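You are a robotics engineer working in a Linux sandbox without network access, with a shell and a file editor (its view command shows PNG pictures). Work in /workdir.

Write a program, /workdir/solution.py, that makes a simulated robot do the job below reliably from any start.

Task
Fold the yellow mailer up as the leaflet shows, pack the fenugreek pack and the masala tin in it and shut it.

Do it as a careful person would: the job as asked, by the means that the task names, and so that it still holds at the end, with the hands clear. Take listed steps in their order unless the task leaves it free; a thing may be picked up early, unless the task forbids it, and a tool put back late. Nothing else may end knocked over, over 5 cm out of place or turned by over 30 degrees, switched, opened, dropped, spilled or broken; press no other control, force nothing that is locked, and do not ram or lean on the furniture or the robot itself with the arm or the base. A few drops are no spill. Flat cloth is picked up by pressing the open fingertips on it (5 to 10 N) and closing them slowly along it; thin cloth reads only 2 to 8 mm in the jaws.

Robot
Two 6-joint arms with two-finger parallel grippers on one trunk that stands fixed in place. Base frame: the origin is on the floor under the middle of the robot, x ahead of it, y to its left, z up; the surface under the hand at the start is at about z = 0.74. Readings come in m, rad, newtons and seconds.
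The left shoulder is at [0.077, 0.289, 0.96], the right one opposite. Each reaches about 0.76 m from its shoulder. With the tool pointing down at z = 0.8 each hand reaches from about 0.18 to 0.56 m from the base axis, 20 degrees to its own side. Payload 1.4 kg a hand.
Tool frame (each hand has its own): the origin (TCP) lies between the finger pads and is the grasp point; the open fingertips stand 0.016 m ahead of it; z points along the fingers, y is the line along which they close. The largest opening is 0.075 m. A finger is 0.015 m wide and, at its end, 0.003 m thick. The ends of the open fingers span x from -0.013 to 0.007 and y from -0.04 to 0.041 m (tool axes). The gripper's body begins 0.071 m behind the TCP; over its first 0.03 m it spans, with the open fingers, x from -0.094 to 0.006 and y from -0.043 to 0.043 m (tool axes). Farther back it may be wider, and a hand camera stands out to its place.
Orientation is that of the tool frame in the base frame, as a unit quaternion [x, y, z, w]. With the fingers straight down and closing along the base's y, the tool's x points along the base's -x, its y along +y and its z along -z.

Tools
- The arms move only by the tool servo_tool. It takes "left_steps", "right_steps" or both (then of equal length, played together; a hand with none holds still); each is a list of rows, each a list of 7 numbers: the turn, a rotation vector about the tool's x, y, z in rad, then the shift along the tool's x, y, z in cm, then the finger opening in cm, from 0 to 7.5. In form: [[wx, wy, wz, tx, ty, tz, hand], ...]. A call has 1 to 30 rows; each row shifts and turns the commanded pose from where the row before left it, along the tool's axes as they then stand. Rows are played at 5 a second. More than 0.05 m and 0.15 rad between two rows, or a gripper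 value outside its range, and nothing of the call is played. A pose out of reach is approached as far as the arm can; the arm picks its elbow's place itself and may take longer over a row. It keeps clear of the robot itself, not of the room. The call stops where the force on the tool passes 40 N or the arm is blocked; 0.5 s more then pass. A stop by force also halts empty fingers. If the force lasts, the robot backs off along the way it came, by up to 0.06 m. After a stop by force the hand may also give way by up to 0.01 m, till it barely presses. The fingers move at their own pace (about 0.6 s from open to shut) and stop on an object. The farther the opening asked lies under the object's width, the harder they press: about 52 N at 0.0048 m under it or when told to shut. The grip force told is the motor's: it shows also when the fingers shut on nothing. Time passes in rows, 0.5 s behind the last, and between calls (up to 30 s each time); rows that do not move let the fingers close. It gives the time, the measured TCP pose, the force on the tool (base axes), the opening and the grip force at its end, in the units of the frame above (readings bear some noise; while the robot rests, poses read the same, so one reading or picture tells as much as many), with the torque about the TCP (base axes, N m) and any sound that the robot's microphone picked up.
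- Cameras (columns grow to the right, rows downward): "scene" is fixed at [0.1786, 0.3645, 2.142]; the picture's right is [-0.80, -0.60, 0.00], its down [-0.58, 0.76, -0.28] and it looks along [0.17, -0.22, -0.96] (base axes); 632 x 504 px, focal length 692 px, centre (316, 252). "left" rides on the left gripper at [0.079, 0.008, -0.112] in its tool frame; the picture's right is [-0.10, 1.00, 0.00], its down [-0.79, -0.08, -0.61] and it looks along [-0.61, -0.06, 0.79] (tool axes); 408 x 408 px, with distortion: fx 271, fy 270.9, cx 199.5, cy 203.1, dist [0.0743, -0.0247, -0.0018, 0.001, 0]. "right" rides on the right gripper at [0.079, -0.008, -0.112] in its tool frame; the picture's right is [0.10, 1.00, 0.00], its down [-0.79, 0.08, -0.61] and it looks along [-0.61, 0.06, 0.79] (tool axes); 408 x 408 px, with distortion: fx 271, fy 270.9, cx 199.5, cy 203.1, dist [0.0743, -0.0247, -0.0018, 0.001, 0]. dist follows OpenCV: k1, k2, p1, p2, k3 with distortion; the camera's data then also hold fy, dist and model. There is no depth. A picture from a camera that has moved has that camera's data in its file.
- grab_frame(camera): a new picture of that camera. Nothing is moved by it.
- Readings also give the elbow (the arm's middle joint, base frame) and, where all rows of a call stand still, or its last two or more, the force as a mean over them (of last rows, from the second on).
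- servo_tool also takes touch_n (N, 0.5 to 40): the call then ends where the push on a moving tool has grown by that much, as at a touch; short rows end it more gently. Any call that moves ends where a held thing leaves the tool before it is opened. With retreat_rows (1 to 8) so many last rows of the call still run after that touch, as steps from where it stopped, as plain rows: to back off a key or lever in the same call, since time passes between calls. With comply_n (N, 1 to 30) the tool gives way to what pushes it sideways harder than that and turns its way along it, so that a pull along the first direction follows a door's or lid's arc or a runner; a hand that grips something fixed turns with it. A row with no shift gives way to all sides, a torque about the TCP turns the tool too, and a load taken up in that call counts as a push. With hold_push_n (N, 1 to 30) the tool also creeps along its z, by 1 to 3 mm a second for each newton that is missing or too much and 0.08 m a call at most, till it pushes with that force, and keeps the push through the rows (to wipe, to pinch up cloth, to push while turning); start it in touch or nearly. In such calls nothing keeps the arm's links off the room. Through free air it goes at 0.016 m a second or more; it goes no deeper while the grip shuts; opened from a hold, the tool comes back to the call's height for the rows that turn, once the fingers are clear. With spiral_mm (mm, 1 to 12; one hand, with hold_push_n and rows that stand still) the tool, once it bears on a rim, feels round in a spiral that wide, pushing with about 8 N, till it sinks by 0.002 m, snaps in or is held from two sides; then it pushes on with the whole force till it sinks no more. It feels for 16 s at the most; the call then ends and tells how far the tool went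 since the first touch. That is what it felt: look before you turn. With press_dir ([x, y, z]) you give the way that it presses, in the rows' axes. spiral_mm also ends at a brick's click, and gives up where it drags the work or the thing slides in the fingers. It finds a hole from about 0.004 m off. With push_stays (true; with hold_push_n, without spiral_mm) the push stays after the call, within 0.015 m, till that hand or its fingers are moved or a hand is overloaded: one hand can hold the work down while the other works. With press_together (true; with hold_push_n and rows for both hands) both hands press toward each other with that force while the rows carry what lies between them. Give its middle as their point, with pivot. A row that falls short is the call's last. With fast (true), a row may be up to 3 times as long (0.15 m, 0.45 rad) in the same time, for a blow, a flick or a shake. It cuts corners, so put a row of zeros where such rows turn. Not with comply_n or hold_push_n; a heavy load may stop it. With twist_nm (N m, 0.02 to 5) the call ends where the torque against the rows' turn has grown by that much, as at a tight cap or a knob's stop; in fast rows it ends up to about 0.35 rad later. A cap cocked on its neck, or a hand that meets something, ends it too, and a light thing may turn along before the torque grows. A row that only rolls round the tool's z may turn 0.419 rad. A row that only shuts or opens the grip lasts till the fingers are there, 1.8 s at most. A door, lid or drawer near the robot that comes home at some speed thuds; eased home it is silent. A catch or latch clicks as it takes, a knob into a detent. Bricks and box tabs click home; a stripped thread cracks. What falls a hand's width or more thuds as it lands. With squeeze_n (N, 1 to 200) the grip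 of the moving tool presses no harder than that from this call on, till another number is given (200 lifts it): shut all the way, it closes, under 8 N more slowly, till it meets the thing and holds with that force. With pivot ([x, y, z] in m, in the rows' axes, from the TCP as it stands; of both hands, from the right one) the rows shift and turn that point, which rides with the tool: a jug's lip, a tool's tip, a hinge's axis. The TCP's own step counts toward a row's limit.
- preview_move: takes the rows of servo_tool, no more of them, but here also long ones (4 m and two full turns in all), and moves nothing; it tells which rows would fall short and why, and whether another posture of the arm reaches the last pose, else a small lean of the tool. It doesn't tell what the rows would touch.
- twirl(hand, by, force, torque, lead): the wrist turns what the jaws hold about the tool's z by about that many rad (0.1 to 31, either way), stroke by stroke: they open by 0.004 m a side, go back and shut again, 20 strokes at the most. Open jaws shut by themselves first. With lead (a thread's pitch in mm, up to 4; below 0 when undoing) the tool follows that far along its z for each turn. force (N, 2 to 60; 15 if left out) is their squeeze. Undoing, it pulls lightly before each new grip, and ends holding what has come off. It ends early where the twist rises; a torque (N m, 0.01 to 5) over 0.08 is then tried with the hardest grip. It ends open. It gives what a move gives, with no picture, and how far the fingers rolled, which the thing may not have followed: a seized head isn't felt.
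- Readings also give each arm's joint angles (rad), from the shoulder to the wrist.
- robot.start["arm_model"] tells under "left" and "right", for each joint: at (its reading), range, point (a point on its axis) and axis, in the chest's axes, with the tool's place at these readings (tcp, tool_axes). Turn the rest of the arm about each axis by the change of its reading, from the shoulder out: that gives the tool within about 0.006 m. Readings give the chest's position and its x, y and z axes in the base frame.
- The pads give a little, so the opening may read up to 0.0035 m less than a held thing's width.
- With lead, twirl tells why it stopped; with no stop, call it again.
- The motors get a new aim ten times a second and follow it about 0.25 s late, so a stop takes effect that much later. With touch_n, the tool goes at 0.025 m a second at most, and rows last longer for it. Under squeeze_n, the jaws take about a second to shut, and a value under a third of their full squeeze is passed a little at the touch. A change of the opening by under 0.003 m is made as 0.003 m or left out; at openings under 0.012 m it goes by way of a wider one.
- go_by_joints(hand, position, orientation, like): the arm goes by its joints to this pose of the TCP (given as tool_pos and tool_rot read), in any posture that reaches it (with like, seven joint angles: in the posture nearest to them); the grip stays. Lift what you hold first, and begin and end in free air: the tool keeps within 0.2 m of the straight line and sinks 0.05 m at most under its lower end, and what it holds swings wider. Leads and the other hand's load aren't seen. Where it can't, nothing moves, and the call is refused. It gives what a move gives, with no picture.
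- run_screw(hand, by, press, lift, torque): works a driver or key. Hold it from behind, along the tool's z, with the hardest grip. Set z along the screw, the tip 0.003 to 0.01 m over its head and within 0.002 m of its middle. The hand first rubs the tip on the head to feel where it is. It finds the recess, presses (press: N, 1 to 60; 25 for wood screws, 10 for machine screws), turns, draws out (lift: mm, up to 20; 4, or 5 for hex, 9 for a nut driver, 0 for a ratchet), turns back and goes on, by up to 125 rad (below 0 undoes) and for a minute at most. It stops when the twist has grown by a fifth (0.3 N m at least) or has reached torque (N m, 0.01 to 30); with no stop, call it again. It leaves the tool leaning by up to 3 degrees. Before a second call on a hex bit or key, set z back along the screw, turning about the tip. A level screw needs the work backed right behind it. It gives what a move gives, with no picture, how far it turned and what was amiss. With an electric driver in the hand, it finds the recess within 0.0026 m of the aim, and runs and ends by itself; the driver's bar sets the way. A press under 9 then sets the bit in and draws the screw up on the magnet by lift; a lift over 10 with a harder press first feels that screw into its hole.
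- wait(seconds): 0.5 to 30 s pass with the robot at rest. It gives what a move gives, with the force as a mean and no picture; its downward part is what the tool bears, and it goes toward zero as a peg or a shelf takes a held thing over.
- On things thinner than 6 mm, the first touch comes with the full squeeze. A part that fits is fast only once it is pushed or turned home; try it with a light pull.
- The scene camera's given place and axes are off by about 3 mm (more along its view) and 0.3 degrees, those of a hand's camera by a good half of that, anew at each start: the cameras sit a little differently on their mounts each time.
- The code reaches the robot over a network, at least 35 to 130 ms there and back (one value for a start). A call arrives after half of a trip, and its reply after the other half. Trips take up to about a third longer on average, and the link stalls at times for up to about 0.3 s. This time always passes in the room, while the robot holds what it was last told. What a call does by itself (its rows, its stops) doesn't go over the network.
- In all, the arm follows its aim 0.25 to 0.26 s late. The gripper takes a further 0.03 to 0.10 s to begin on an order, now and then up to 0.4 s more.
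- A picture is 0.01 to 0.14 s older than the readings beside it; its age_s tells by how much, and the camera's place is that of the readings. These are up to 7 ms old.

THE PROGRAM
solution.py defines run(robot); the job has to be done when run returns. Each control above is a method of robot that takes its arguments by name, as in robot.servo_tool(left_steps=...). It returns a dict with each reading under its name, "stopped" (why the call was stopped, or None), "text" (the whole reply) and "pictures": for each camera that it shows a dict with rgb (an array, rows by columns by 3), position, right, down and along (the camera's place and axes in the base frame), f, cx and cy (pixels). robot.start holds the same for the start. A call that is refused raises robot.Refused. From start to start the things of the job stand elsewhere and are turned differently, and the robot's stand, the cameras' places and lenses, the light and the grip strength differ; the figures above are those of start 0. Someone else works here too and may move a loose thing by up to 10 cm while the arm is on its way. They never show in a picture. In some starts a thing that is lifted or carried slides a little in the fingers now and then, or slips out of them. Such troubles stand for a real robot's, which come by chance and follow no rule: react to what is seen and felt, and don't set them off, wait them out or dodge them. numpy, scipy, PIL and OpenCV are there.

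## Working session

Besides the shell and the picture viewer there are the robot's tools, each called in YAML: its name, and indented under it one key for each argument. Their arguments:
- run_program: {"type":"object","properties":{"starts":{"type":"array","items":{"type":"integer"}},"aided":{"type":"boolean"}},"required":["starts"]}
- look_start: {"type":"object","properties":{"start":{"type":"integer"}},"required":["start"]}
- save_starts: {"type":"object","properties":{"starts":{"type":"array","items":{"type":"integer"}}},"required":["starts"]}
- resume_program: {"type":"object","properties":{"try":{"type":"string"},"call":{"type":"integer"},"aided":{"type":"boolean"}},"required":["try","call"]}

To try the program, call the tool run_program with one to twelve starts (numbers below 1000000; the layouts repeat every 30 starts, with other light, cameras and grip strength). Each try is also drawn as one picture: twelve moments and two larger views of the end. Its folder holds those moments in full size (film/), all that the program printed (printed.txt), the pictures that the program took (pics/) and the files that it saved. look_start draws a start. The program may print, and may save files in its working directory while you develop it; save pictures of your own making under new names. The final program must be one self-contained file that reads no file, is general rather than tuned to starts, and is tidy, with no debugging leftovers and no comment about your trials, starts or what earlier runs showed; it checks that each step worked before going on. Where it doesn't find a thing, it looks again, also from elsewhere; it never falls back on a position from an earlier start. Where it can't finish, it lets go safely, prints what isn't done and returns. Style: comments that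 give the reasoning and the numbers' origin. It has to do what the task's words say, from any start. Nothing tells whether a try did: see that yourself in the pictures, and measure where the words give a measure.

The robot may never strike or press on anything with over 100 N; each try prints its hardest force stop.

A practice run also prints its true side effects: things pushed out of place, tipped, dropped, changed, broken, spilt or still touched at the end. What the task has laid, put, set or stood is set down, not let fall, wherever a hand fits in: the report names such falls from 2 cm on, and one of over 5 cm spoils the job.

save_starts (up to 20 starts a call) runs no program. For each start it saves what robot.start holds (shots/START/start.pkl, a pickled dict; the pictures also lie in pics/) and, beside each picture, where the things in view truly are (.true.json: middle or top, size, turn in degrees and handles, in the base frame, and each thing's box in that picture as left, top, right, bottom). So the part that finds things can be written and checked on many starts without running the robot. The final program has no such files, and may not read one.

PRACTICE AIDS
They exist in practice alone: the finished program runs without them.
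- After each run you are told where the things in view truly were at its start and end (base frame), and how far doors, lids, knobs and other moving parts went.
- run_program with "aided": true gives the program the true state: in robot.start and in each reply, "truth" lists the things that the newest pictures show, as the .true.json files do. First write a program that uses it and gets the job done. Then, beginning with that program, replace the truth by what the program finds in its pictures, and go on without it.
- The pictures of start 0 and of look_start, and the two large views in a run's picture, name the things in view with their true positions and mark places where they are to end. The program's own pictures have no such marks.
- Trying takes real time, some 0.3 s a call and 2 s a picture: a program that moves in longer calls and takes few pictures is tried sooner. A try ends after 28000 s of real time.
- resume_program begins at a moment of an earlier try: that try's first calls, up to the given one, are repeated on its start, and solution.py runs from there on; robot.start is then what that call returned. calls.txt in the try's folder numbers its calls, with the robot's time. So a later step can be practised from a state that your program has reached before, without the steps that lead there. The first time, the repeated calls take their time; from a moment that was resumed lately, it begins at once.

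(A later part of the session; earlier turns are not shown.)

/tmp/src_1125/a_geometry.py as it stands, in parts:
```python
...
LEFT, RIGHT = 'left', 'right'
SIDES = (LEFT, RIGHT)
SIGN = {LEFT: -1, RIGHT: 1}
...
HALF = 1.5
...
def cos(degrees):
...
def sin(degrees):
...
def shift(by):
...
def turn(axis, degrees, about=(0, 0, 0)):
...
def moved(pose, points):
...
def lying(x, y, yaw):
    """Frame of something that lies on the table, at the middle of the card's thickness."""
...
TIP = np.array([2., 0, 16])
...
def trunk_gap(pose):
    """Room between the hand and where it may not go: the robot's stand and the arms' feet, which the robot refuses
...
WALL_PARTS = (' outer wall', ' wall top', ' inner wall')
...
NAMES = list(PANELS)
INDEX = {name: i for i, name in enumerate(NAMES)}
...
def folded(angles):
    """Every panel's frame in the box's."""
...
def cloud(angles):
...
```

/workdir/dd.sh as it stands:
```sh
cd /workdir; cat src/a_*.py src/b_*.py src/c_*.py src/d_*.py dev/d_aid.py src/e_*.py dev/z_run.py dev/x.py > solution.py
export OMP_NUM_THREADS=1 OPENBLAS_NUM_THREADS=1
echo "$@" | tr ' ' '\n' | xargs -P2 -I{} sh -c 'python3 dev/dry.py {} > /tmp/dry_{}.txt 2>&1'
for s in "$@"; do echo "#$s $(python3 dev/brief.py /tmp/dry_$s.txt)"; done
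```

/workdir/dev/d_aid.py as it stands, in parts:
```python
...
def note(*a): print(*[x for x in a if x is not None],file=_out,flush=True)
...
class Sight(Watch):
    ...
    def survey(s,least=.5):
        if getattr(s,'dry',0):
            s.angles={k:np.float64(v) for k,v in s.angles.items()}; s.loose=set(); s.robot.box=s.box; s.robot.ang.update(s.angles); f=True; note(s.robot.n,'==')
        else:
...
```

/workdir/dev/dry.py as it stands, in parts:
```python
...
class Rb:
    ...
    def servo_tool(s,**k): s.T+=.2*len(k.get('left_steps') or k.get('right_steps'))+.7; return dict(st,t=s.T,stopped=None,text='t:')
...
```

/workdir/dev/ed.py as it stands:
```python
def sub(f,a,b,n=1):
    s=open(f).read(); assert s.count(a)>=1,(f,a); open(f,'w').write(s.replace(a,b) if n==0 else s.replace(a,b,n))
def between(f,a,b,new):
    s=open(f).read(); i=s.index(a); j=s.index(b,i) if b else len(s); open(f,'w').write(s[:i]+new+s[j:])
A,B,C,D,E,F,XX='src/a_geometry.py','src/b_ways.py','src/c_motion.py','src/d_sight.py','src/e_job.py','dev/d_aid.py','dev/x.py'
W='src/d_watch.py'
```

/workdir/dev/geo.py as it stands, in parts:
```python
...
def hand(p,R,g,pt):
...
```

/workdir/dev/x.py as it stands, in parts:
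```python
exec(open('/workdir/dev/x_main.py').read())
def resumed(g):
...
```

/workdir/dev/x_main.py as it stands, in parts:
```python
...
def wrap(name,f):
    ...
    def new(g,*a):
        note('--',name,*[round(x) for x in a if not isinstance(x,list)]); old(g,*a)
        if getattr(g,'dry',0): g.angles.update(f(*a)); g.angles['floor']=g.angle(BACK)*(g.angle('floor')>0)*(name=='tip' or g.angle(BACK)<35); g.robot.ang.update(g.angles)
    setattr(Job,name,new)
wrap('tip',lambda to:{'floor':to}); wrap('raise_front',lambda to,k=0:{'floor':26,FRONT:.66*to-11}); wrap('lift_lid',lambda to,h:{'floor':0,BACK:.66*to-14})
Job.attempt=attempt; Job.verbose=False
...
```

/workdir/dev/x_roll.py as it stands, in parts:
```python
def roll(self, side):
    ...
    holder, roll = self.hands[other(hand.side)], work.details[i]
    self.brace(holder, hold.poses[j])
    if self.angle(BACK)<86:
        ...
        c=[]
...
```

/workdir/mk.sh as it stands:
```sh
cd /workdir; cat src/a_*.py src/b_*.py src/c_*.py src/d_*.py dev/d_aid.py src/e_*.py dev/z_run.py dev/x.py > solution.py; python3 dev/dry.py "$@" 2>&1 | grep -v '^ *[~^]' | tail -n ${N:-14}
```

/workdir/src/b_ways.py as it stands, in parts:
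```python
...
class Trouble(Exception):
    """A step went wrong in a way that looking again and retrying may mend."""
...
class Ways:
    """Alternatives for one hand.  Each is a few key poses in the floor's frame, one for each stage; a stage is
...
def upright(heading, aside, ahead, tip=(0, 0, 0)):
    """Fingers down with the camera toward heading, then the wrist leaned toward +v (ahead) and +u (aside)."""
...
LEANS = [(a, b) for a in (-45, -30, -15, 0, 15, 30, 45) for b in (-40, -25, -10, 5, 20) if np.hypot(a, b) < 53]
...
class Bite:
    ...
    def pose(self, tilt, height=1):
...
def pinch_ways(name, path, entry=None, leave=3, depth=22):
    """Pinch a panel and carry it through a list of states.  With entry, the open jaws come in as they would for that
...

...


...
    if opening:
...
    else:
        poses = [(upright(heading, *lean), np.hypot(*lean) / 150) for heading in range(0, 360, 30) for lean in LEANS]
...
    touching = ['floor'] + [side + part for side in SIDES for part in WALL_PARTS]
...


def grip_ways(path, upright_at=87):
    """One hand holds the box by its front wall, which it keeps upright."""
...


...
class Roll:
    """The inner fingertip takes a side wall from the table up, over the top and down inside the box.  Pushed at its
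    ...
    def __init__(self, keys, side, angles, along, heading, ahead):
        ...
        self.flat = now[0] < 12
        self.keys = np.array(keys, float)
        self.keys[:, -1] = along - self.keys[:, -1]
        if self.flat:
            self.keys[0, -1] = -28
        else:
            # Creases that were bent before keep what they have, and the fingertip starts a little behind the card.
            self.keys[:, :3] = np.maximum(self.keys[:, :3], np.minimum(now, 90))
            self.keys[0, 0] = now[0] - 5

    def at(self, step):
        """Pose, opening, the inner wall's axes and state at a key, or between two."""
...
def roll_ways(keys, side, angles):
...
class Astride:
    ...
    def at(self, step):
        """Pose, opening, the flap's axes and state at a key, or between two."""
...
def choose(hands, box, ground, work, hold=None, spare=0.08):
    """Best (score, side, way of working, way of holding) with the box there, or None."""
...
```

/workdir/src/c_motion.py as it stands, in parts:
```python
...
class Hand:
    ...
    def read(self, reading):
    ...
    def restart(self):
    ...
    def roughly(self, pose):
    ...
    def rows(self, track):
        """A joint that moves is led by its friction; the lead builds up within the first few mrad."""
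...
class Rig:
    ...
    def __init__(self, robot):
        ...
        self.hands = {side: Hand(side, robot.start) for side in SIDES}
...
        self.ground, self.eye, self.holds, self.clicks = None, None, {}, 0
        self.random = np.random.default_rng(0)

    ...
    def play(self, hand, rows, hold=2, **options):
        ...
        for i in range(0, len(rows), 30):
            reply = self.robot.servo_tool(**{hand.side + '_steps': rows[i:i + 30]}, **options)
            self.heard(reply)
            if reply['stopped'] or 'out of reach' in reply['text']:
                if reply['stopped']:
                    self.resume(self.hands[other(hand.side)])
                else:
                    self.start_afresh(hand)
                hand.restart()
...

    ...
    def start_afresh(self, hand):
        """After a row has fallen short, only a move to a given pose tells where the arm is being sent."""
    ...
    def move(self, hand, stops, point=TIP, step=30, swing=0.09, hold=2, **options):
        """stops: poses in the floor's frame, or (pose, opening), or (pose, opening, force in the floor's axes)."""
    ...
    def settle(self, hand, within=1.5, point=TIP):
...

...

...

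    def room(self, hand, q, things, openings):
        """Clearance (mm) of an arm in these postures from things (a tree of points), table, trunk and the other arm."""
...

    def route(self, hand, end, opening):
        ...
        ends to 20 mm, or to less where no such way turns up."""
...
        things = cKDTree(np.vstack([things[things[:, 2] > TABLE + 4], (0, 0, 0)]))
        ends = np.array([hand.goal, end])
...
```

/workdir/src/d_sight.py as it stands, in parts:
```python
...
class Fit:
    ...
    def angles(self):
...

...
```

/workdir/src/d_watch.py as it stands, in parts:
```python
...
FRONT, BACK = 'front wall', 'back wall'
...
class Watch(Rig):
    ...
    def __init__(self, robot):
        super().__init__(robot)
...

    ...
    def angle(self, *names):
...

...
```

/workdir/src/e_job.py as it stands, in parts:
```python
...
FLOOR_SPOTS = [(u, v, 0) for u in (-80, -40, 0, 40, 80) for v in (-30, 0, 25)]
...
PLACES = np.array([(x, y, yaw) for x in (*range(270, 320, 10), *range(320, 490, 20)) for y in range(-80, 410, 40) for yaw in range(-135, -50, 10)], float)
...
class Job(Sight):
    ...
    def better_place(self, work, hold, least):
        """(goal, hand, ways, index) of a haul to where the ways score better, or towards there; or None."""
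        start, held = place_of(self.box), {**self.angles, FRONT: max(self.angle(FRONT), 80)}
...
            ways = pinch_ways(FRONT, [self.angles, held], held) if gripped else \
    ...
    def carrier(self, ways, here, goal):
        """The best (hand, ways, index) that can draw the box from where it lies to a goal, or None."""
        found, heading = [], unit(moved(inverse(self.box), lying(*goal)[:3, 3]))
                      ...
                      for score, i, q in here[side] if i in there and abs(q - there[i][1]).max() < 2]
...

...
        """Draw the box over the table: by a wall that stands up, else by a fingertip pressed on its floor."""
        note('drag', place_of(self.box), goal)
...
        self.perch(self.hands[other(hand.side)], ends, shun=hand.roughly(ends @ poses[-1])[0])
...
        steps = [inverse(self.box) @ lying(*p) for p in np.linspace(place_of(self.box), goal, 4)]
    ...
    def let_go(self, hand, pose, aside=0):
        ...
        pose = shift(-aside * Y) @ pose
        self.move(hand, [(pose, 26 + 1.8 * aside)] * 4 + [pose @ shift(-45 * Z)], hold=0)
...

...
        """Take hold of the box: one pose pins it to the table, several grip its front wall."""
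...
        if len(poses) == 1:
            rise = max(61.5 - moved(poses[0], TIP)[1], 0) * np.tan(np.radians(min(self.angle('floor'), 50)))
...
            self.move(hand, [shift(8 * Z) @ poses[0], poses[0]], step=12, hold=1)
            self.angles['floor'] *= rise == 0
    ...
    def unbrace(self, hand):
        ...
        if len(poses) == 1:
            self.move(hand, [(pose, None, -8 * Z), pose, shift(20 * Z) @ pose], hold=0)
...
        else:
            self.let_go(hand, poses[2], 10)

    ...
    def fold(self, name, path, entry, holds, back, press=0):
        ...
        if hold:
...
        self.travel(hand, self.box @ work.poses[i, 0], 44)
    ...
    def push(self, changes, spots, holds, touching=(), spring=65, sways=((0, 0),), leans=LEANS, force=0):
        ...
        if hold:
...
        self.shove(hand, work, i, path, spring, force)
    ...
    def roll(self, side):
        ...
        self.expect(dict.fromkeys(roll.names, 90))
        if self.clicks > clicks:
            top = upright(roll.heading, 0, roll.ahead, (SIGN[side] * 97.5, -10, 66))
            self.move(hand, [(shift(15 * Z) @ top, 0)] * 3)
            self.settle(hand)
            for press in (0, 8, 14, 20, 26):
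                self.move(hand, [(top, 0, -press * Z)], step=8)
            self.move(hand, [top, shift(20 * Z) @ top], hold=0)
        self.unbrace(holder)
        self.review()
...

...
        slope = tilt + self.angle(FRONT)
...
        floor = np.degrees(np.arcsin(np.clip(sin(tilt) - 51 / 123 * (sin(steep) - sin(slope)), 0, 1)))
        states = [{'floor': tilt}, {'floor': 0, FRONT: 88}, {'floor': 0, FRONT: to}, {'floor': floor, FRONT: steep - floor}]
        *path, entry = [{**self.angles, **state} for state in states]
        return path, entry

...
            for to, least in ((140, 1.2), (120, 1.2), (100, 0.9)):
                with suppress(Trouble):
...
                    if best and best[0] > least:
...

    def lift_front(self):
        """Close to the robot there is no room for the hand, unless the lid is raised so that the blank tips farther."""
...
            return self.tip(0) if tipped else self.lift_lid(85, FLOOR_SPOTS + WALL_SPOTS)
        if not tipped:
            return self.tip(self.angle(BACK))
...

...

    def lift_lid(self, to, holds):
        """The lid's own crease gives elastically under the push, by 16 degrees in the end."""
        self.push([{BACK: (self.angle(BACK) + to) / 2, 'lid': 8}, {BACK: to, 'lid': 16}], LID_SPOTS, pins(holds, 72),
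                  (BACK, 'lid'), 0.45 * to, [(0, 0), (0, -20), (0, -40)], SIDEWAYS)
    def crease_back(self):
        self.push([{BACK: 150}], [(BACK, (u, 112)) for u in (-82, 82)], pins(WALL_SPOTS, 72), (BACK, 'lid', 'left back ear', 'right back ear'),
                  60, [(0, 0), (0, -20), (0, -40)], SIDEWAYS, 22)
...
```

View /workdir/runs/091_start39/film.png

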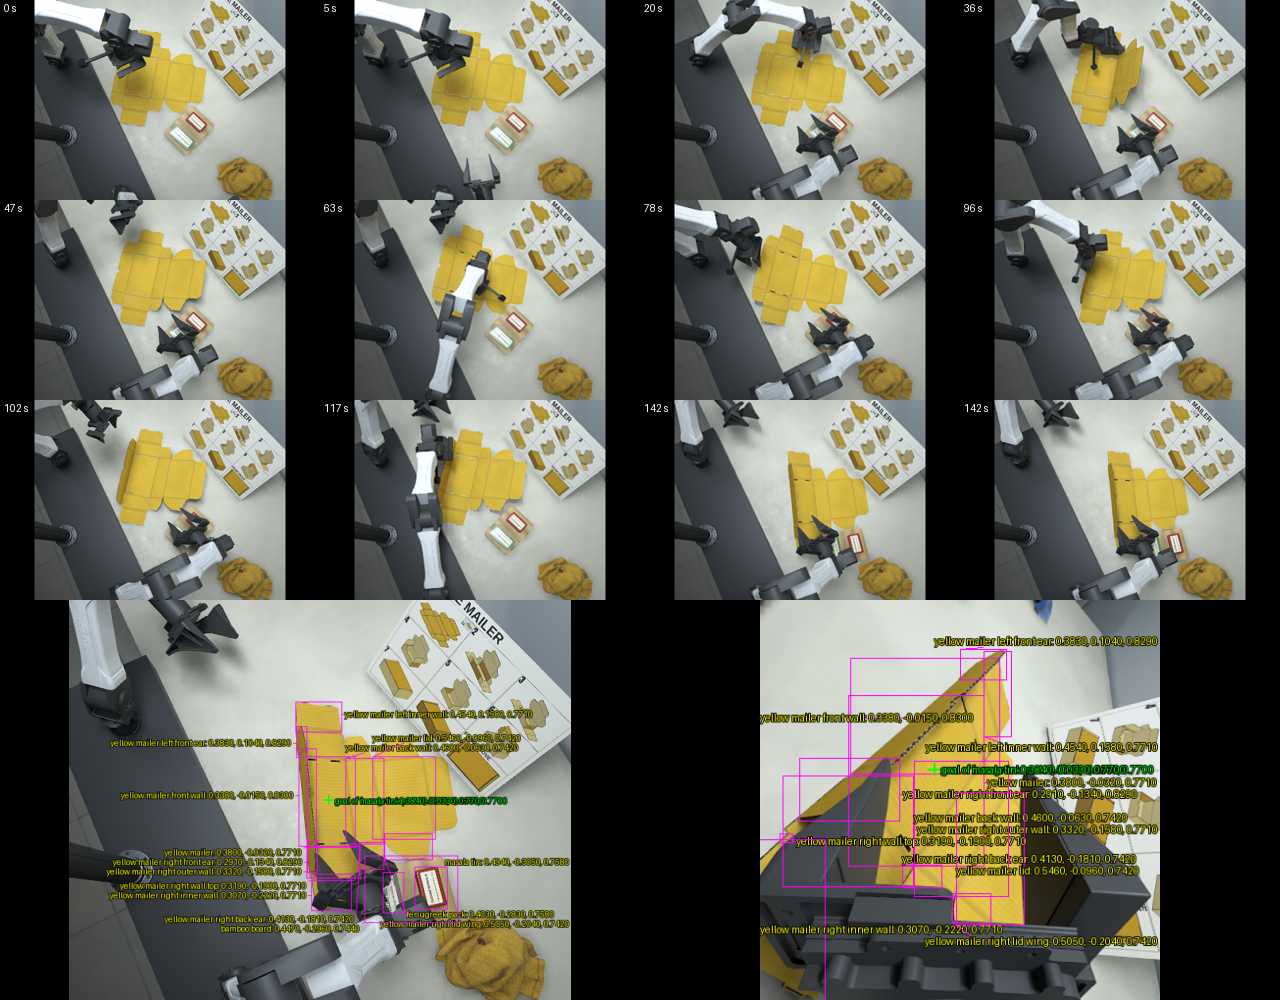

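```bash
cd /workdir; cat > /tmp/e1.py <<'EOF'
exec(open('dev/ed.py').read())
sub(D,"return dict(zip(NAMES, self.x[3:]))","return dict(zip(NAMES, self.x[3:].tolist()))")
sub(W,"return sum(self.angles.get(name, 0) for name in names)","return float(sum(self.angles[name] for name in names))")
sub(E,"for gripped in (True, False)[self.angle(FRONT) < 36:]:","for gripped in (False,) if self.angle(FRONT) < 36 else (True, False):")
# dry runs use numpy floats like the real thing
sub(F,"s.robot.box=s.box; s.robot.ang.update(s.angles); f=True;","s.angles={k:np.float64(v) for k,v in s.angles.items()}; s.loose=set(); s.robot.box=s.box; s.robot.ang.update(s.angles); f=True;")
# both ways of lying
sub(C,"        self.box, self.angles = np.eye(4), dict.fromkeys(NAMES, 0)\n","        self.box, self.angles, self.loose = np.eye(4), dict.fromkeys(NAMES, 0), set()\n")
sub(W,"self.known, self.loose, self.clutter, self.packed = dict(self.angles), set(), 0, set()","self.known, self.clutter, self.packed = dict(self.angles), 0, set()")
sub(C,"    def room(self, hand,",'''    def rocks(self):
        """With the back wall only a little bent, the blank may rock onto its lid or its floor whenever it is let go."""
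        return bool(self.loose) and 8 < self.angles['back wall'] < 45

    def withdraw(self, hand, pose, way):
        """As far from a pose along a way (floor's axes) as the arm goes."""
        ends = shift(np.outer(np.linspace(0, 1, 9), way)) @ pose
        free = (hand.roughly(self.box @ ends)[1] > 0.03) & (trunk_gap(self.box @ ends) > 3)
        self.move(hand, [ends[max(np.argmin(np.r_[True, free[1:], False]) - 1, 0)]], hold=0)

    def room(self, hand,''')
sub(C,"        things = moved(self.box, cloud(self.angles))\n","""        tilts = (0, self.angles['back wall']) if self.rocks() else (self.angles['floor'],)
        things = moved(self.box, np.vstack([cloud({**self.angles, 'floor': tilt}) for tilt in tilts]))
""")
sub(E,"""[pose @ shift(-45 * Z)], hold=0)

    def brace(""","""[pose @ shift(-45 * Z)], hold=0)
        if self.rocks():
            self.withdraw(hand, pose @ shift(-45 * Z), 70 * Z)

    def brace(""")
sub(E,"""            self.travel(hand, self.box @ shift((25 + rise) * Z) @ poses[0], 0)
""","""            self.travel(hand, self.box @ shift((25 + rise) * Z) @ poses[0], ways.stages[0][1])
            self.loose.add('floor')
""")
sub(E,'''    def brace(self, hand, poses, press=None):
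        """Take hold of the box: one pose pins it to the table, several grip its front wall."""
        self.holds[hand.side] = poses
''','''    def brace(self, hand, ways, i, press=None):
        """Take hold of the box: one pose pins it to the table, several grip its front wall."""
        poses = self.holds[hand.side] = ways.poses[i]
''')
sub(E,"self.brace(helper, hold.poses[j])","self.brace(helper, hold, j)")
sub(E,"self.brace(holder, hold.poses[j])","self.brace(holder, hold, j)",0)
sub(E,"return found and (self.hands[max(found)[1]], ways.poses[max(found)[2]])","return found and (self.hands[max(found)[1]], ways, max(found)[2])")
sub(E,"def drag(self, goal, hand, poses):","def drag(self, goal, hand, ways, i):")
sub(E,"        ends, pinned = np.array([self.box, lying(*goal)]), len(poses) == 1\n","        ends, poses = np.array([self.box, lying(*goal)]), ways.poses[i]\n        pinned = len(poses) == 1\n")
sub(E,"self.brace(hand, poses, 12 if pinned else 0)","self.brace(hand, ways, i, 12 if pinned else 0)")
sub(E,'"""(goal, hand, poses) of a haul','"""(goal, hand, ways, index) of a haul')
sub(E,'"""The best (hand, poses) that','"""The best (hand, ways, index) that')
sub(E,"""shift(20 * Z) @ pose], hold=0)
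        else:
""","""shift(20 * Z) @ pose], hold=0)
            if self.rocks():
                self.withdraw(hand, shift(20 * Z) @ pose, 60 * Z)
        else:
""")
between(B,"def pins(spots):","def grip_ways(",'''def pins(spots, opening=0):
    return lambda path: hold_ways(path, spots, opening)


def hold_ways(path, spots, opening=0):
    """One hand presses the blank on the table, at one of these (u, v, cost).  About one fingertip the blank can pivot;
    open jaws, which may lean only about the line of their tips, hold it twice as well."""
    if opening:
        poses = [(upright(heading, 0, 0) @ turn(Y, lean, TIP), abs(lean) / 150) for heading in range(0, 360, 15) for lean in range(-48, 49, 8)]
    else:
        poses = [(upright(heading, *lean), np.hypot(*lean) / 150) for heading in range(0, 360, 30) for lean in LEANS]
    options = [([shift((u, v, HALF)) @ pose], cost + more, None) for u, v, cost in spots for pose, more in poses
               if abs(v) + abs(pose[1, 1]) * opening / 2 < 52 or not opening]
    touching = ['floor'] + [side + part for side in SIDES for part in WALL_PARTS]
    return Ways(options, [(between(path, part), opening, touching) for part in np.linspace(1, 0, 11)], 16)


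''')
sub(E,"WALL_SPOTS = [(u, v, 0) for u in (-158, 158) for v in (-25, 0, 20)]","WALL_SPOTS = [(s * u, v, (u - 150) / 150) for s in (-1, 1) for u in (150, 170, 190) for v in (-14, 0, 14)]")
sub(E,"LID_SPOTS, pins(holds),","LID_SPOTS, pins(holds, 72),")
sub(E,"pins(WALL_SPOTS), (BACK","pins(WALL_SPOTS, 72), (BACK")
between(E,"    def front_fold(self, to, tilt):","    def lift_lid(",'''    def front_fold(self, to, tilt, skew):
        """(path, entry) for the front wall, from the floor tipped so far.  The jaws come in from above, askew to the
        wall, and in shutting turn it about their tips, which presses the floor some of the way down."""
        slope = tilt + self.angle(FRONT)
        steep = max(slope, min(slope + skew, 80))
        floor = np.degrees(np.arcsin(np.clip(sin(tilt) - 51 / 123 * (sin(steep) - sin(slope)), 0, 1)))
        states = [{'floor': tilt}, {'floor': 0, FRONT: 88}, {'floor': 0, FRONT: to}, {'floor': floor, FRONT: steep - floor}]
        *path, entry = [{**self.angles, **state} for state in states]
        return path, entry

    def best_fold(self):
        """(angle, skew) for folding the front wall of the tipped blank where it lies now, or None.  The card slips out of
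        jaws that are more askew than its angle of friction, some 35 degrees; but steep jaws need the least room."""
        for skew in (24, 32, 40):
            for to, least in ((140, 1.2), (120, 1.2), (100, 0.9)):
                with suppress(Trouble):
                    best = choose(self.hands, self.box, self.ground, pinch_ways(FRONT, *self.front_fold(to, self.angle(BACK), skew)))
                    if best and best[0] > least:
                        return to, skew

    def lift_front(self):
        """Close to the robot there is no room for the hand, unless the lid is raised so that the blank tips farther."""
        fold, tipped = self.best_fold(), self.angle('floor') > 8
        if not fold and self.angle(BACK) < 38:
            return self.tip(0) if tipped else self.lift_lid(85, FLOOR_SPOTS + WALL_SPOTS)
        if not tipped:
            return self.tip(self.angle(BACK))
        self.raise_front(*fold or (100, 36))

    def raise_front(self, to, skew=36):
        self.fold(FRONT, *self.front_fold(to, self.angle('floor'), skew), None, 0.5, 8)

''')
M='dev/x_main.py'
sub(M,"note('--',name,a[0] if a else 0)","note('--',name,*[round(x) for x in a if not isinstance(x,list)])")
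sub(M,"wrap('raise_front',lambda to:","wrap('raise_front',lambda to,k=0:")
EOF
python3 /tmp/e1.py; cat dev/brief.py; time W=1 sh dd.sh 0 1 2 3 4 5 6 7 8 9 10 11
```

```text
import sys,re
o=[]
for l in open(sys.argv[1]):
    l=l.strip()
    if l.startswith('--'): w=l.split()[1:]; o.append(''.join(x[0] for x in w[:-1] if x!='not').upper()+(w[-1] if w[-1]!='0' else ''))
    elif l.startswith('drag'): o.append('>'+','.join(re.findall(r'-?\d+',l.split('] [')[1])))
    elif l.startswith('plan'): o.append('(%s%s)'%(l.split()[2][0],l.split()[1][:-1]))
    elif l.startswith(('tilt','route','File','^','~')): pass
    else: o.append(l[:110]+';')
print(re.sub(r'( \S+ TROUBLE no way to get at it;){3,}',' NOWAY...',' '.join(o)).replace(' (','('))
#0 BWL(l1.9)(l1.8) engaged -0.5 53.8; levered 62 53.8; FWL T26(l1.9) FWL1 R124(l1.6) LL L136 >380,200,-115(r0.9) BWU(r0.2) dry ok 213 s sim, 17 s cpu;
#1 BWL(l1.9)(l1.9) engaged -0.5 53.8; levered 62 53.8; FWL T26(l1.9) FWL1 R132(l1.2) FWU R140 >360,200,-105(r1.9) LL L136(r0.6) BWU(r0.1) dry ok 204 s sim, 10 s cpu;
#2 BWL(l1.9)(l1.2) engaged -0.5 53.8; levered 62 53.8; FWL L85(r1.5) FWL1 T42(l1.9) FWL2 R124(l2.0) FWU R140 >380,160,-125(r1.9) LL L136(r0.5) BWU(r0.2) dry ok 280 s sim, 17 s cpu;
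#3 BWL(l1.9)(l1.2) engaged -0.5 53.8; levered 62 53.8; FWL T26(l1.9) FWL1 R124(r1.8) FWU R140(l1.9) LL L136(l0.2) BWU(l0.1) dry ok 189 s sim, 18 s cpu;
#4 BWL(l1.9)(l1.9) engaged -0.5 53.8; levered 62 53.8; FWL T26(l1.9) FWL1 R124(l1.9) FWU R140 >420,160,-115(r1.9) LL L136(r0.6) BWU(r0.1) dry ok 224 s sim, 11 s cpu;
#5 BWL(l1.9)(l1.8) engaged -0.5 53.8; levered 62 53.8; FWL T26(r2.0) FWL1 R124 >440,80,-112(r1.9) FWU R140(r1.9) LL L136 >380,200,-115(r0.9) BWU(r0.2) dry ok 251 s sim, 19 s cpu;
#6 BWL(l1.9)(l1.9) engaged -0.5 53.8; levered 62 53.8; FWL T26(l1.9) FWL1 R124(r1.7) LL L136 >380,160,-115(r1.0) BWU(r0.2) dry ok 186 s sim, 18 s cpu;
#7 BWL(l1.9)(l1.9) engaged -0.5 53.8; levered 62 53.8; FWL T26(l1.9) FWL1 R140(l1.4) FWU R140(r1.9) LL L136(r0.9) BWU(r0.2) dry ok 184 s sim, 10 s cpu;
#8 BWL(l1.9)(l1.8) engaged -0.5 53.8; levered 62 53.8; FWL T26(l1.9) FWL1 R124(l1.6) FWU R140 >400,200,-115(r1.9) LL L136(r0.4) BWU(r0.1) dry ok 243 s sim, 19 s cpu;
#9 BWL(l1.9)(l1.8) engaged -0.5 53.8; levered 62 53.8; FWL T26(r2.0) FWL1 R124(l1.6) FWU R140(r1.9) LL L136(r0.2) BWU(r0.2) dry ok 214 s sim, 17 s cpu;
#10 BWL(l1.9)(l1.9) engaged -0.5 53.8; levered 62 53.8; FWL T26(l1.9) FWL1 R124(l1.9) FWU R140 >400,200,-115(r1.9) LL L136(r0.5) BWU(r0.1) dry ok 202 s sim, 10 s cpu;
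#11 BWL(l1.9)(l1.9) engaged -0.5 53.8; levered 62 53.8; FWL T26(l1.9) FWL1 R140 >400,120,-76(l1.7) FWU R140(l1.6) LL L136 >380,160,-115(r1.0) BWU(r0.2) dry ok 223 s sim, 20 s cpu;
real	1m45.510s
user	3m4.655s
sys	0m9.024s
```

```bash
cd /workdir; grep -h -A2 "lift_lid 136\|back wall not up" /tmp/dry_{0,3,7,9}.txt | grep plan; cat > /tmp/e1.py <<'EOF'
exec(open('dev/ed.py').read())
sub(B,"""        self.keys = np.array(keys, float)
        self.keys[:, -1] = along""","""        self.keys = np.array(keys, float)
        if keys is self.OVER and now[1] + now[2] > 50:
            # A wall that has been rolled and has sprung back is taken between the open jaws from the start.
            astride = [(0, 0, 0, 18, 30, 63 * cos(now[0]) + 20, 20), (91, 0, 0, 22, 22, 5, 20), keys[7]]
            self.keys[:8] = np.array([np.interp(range(8), (0, 3, 7), column) for column in np.transpose(astride)]).T
            self.keys[:4, 0] = np.linspace(now[0], 91, 4)
        self.keys[:, -1] = along""")
sub(E,"""        if self.clicks > clicks:
            top = upright(roll.heading, 0, roll.ahead, (SIGN[side] * 97.5, -10, 66))
            self.move(hand, [(shift(15 * Z) @ top, 0)] * 3)
            self.settle(hand)
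            for press in (0, 8, 14, 20, 26):
                self.move(hand, [(top, 0, -press * Z)], step=8)
            self.move(hand, [top, shift(20 * Z) @ top], hold=0)
""","""        top = upright(roll.heading, 0, roll.ahead, (SIGN[side] * 97.5, -10, 66))
        self.move(hand, [(shift(25 * Z) @ top, 0)] * 3 + [shift(15 * Z) @ top])
        self.settle(hand)
        for press in (0, 8, 14, 20, 26):
            self.move(hand, [(top, 0, -press * Z)], step=8)
        self.move(hand, [top, shift(25 * Z) @ top], hold=0)
""")
sub(C,"""            reply = self.robot.servo_tool(**{hand.side + '_steps': rows[i:i + 30]}, **options)
""","""            try:
                reply = self.robot.servo_tool(**{hand.side + '_steps': rows[i:i + 30]}, **options)
            except self.robot.Refused as refusal:
                self.start_afresh(hand)
                hand.restart()
                raise Trouble(f'the {hand.side} arm refused: {refusal}') from refusal
""")
EOF
python3 /tmp/e1.py; cat > /tmp/t10.py <<'EOF'
exec(open('/workdir/dev/lab.py').read())
A={**dict.fromkeys(NAMES,0),FRONT:87,BACK:88,'lid':9,'right outer wall':50,'right wall top':42,'right inner wall':64,'right front ear':85,'right back ear':85,'left front ear':85,'left back ear':85,'left outer wall':50}
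r=Roll(Roll.OVER,RIGHT,A,-8,-90,-24)
for k in np.arange(0,10.1,1):
    P,o,_,st=r.at(k); t=[moved(P,TIP+s*Y*o/2) for s in(-1,1)]; t.sort(key=lambda p:p[0]); ridge=moved(folded(st)[INDEX['right outer wall']],(166.3,0,0))
    print(k,[round(st[n]) for n in r.names],'in',t[0].round(),'out',t[1].round(),'ridge',ridge.round()[[0,2]],round(o))
print(len(roll_ways(Roll.OVER,RIGHT,A).poses),len(roll_ways(Roll.OVER,RIGHT,{**A,'right wall top':0,'right inner wall':0}).poses))
EOF
python3 /tmp/t10.py; N=8 sh mk.sh 4 | cut -c1-150
```

```text
plan 0.91 right room 19 [-190 -14 1 h-30 l-14,8] [130 194 45 h-51 l52,30]
plan 0.24 right room 5 [-190 -14 2 h30 l-27,-15] [82 90 45 h-72 l30,30]
plan 0.25 left room 17 [190 -14 1 h-150 l14,8] [-130 195 42 h-112 l-63,10]
plan 0.10 left room 3 [190 -14 2 h0 l40,-0] [-82 91 45 h-80 l-42,20]
plan 0.97 right room 18 [-190 -14 1 h-30 l-14,8] [130 194 43 h-59 l58,20]
plan 0.22 right room 5 [-190 0 2 h0 l-32,-0] [82 90 45 h-68 l38,30]
plan 0.22 right room 13 [-190 -14 1 h-30 l-14,8] [68 255 67 h-65 l45,30]
plan 0.25 right room 5 [-190 -14 2 h15 l-31,-8] [82 90 45 h-72 l30,30]
0.0 [45, 42, 64] in [134. -28.  63.] out [166. -28.  45.] ridge [148.  45.] 37
1.0 [64, 42, 64] in [111. -28.  70.] out [147. -28.  51.] ridge [131.  57.] 41
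2.0 [77, 42, 64] in [ 93. -28.  69.] out [128. -28.  53.] ridge [117.  62.] 39
3.0 [91, 42, 64] in [ 76. -28.  65.] out [109. -28.  51.] ridge [102.  63.] 36
4.0 [91, 42, 64] in [ 74. -26.  64.] out [109. -26.  54.] ridge [102.  63.] 36
5.0 [90, 45, 64] in [ 73. -25.  62.] out [108. -25.  55.] ridge [103.  63.] 36
6.0 [90, 68, 64] in [ 75. -24.  50.] out [107. -24.  46.] ridge [103.  63.] 32
7.0 [90, 90, 64] in [ 82. -22.  39.] out [107. -22.  38.] ridge [103.  63.] 25
8.0 [90, 90, 66] in [ 76. -12.  24.] out [111. -12.  32.] ridge [103.  63.] 36
9.0 [90, 76, 104] in [95. -8. 21.] out [113.  -8.  25.] ridge [103.  63.] 19
10.0 [90, 90, 90] in [95. -8. 19.] out [106.  -8.  19.] ridge [103.  63.] 11
10 10
plan 1.30 left room 12 [74 -64 76 h3 l45,-2] [-139 80 123 h35 l-29,-10]
-- flap not bent 0
plan 0.88 right room 3 [-35 -64 80 h-1 l-15,-3] [62 60 225 h90 l90,0]
-- lid not shut 0
drag [400. 200. -95.] [400. 160. -65.]
plan 1.45 left room 15 [0 56 218 h180 l-20,-1]
DONE
dry ok 1003 s sim, 91 s cpu
```

```bash
cd /workdir; python3 - <<'EOF'
exec(open('dev/ed.py').read())
sub(E,"WALL_SPOTS = [(s * u, v, (u - 150) / 150) for s in (-1, 1) for u in (150, 170, 190) for v in (-14, 0, 14)]","WALL_SPOTS = [(s * u, v, 0) for s in (-1, 1) for u in (150, 162) for v in (-14, 0, 14)]")
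EOF
W=1 sh dd.sh 0 3 7 9 2 13; grep -h -A2 "lift_lid 136\|back wall not up" /tmp/dry_{0,3,7,9}.txt | grep plan
```

```text
#0 BWL(l1.9)(l1.8) engaged -0.5 53.8; levered 62 53.8; FWL T26(l1.9) FWL1 R124(l1.6) LL L136 TROUBLE the card leaves no room for the hand; LL1 L136 TROUBLE the card leaves no room for the hand; LL2 L136 TROUBLE the card leaves no room for the hand; LL3 L136 TROUBLE the card leaves no room for the hand; LL4 L136 TROUBLE the card leaves no room for the hand; TROUBLE lid not lifted 158 s sim, 16 s cpu;
#3 BWL(l1.9)(l1.2) engaged -0.5 53.8; levered 62 53.8; FWL T26(l1.9) FWL1 R124(r1.8) FWU R140(l1.9) LL L136 TROUBLE the card leaves no room for the hand; LL1 L136 TROUBLE the card leaves no room for the hand; LL2 L136 TROUBLE the card leaves no room for the hand; LL3 L136 TROUBLE the card leaves no room for the hand; LL4 L136 TROUBLE the card leaves no room for the hand; TROUBLE lid not lifted 134 s sim, 16 s cpu;
#7 BWL(l1.9)(l1.9) engaged -0.5 53.8; levered 62 53.8; FWL T26(l1.9) FWL1 R140(l1.4) FWU R140(r1.9) LL L136 TROUBLE the card leaves no room for the hand; LL1 L136 TROUBLE the card leaves no room for the hand; LL2 L136 TROUBLE the card leaves no room for the hand; LL3 L136 TROUBLE the card leaves no room for the hand; LL4 L136 TROUBLE the card leaves no room for the hand; TROUBLE lid not lifted 153 s sim, 17 s cpu;
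#9 BWL(l1.9)(l1.8) engaged -0.5 53.8; levered 62 53.8; FWL T26(r2.0) FWL1 R124(l1.6) FWU R140(r1.9) LL L136 TROUBLE the card leaves no room for the hand; LL1 L136 TROUBLE the card leaves no room for the hand; LL2 L136 TROUBLE the card leaves no room for the hand; LL3 L136 TROUBLE the card leaves no room for the hand; LL4 L136 TROUBLE the card leaves no room for the hand; TROUBLE lid not lifted 184 s sim, 16 s cpu;
#2 BWL(l1.9)(l1.2) engaged -0.5 53.8; levered 62 53.8; FWL L85(r1.5) FWL1 T42(l1.9) FWL2 R124(l2.0) FWU R140 >380,160,-125(r1.9) LL L136(r0.3) BWU(r-0.0) dry ok 278 s sim, 16 s cpu;
#13 BWL(l1.9)(l1.9) engaged -0.5 53.8; levered 42 53.8; FWL L85(r1.3) FWL1 T42(l1.9) FWL2 R136 >320,240,-92(l1.5) FWU R140 >360,240,-92(r1.4) LL L136(r0.3) BWU(r-0.3) dry ok 266 s sim, 15 s cpu;
```

```bash
cd /workdir; python3 - <<'EOF'
exec(open('dev/ed.py').read())
sub(E,"WALL_SPOTS = [(s * u, v, 0) for s in (-1, 1) for u in (150, 162) for v in (-14, 0, 14)]","WALL_SPOTS = [(s * u, v, (u - 165) / 100) for s in (-1, 1) for u in (165, 177, 190) for v in (-18, -8, 4)]")
sub(E,"pins(holds, 72)","pins(holds, 64)"); sub(E,"pins(WALL_SPOTS, 72)","pins(WALL_SPOTS, 64)")
EOF
W=1 sh dd.sh 0 3 7 9 | cut -c100-; grep -h -A2 "lift_lid 136\|back wall not up" /tmp/dry_{0,3,7,9}.txt | grep plan
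```

```text
00,-115(r1.0) BWU(r0.4) dry ok 213 s sim, 18 s cpu;
 LL L136(l0.3) BWU(l0.1) dry ok 189 s sim, 17 s cpu;
 LL L136(r1.0) BWU(r0.3) dry ok 187 s sim, 10 s cpu;
 LL L136(r0.3) BWU(r0.4) dry ok 214 s sim, 17 s cpu;
plan 1.06 right room 19 [-177 -18 1 h-30 l-14,8] [130 194 45 h-51 l52,30]
plan 0.46 right room 5 [-177 -8 2 h15 l-31,-8] [82 90 45 h-72 l30,30]
plan 0.36 left room 17 [190 -18 1 h-150 l14,8] [-130 195 42 h-112 l-63,10]
plan 0.12 left room 3 [190 -18 2 h0 l40,-0] [-82 91 45 h-80 l-42,20]
plan 1.08 right room 18 [-190 -18 1 h-30 l-14,8] [130 194 43 h-59 l58,20]
plan 0.37 right room 5 [-190 -18 1 h-60 l-8,14] [82 90 45 h-68 l38,30]
plan 0.37 right room 13 [-190 -18 1 h-30 l-14,8] [68 255 67 h-65 l45,30]
plan 0.46 right room 5 [-177 -8 2 h15 l-31,-8] [82 90 45 h-72 l30,30]
```

```bash
cd /workdir; ls; wc -l src/*.py dev/*.py; ls runs | tail -15
```

```text
__pycache__
dd.sh
dev
mk.sh
o.sh
pics
runs
shots
solution.py
src
start0
util.py
v
v.sh
   300 src/a_geometry.py
   374 src/b_ways.py
   293 src/c_motion.py
   409 src/d_sight.py
   134 src/d_watch.py
   643 src/e_job.py
    39 dev/base0.py
    10 dev/brief.py
    19 dev/cal.py
    96 dev/card.py
   116 dev/d_aid.py
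    18 dev/dry.py
    26 dev/e1.py
     9 dev/e2.py
    20 dev/e3.py
     6 dev/ed.py
    12 dev/f1.py
    43 dev/feas.py
    29 dev/fita.py
    30 dev/fitc.py
    24 dev/fitc2.py
    13 dev/fitc3.py
    14 dev/fitk.py
   140 dev/geo.py
    36 dev/kin0.py
    26 dev/lab.py
    14 dev/lay.py
    22 dev/maps.py
    19 dev/ov.py
    28 dev/prim.py
    67 dev/rig1.py
    93 dev/rig2.py
   110 dev/rig3.py
   159 dev/rig4.py
   170 dev/rig5.py
    23 dev/sets.py
    23 dev/show.py
     6 dev/t.py
    11 dev/top.py
    59 dev/vis0.py
    56 dev/vtest.py
     3 dev/x.py
    27 dev/x_main.py
    63 dev/x_roll.py
     6 dev/z_run.py
  3838 total
090_start13
090_start14
090_start19
091_start30
091_start31
091_start32
091_start33
091_start34
091_start35
091_start36
091_start37
091_start38
091_start39
091_start40
091_start41
```

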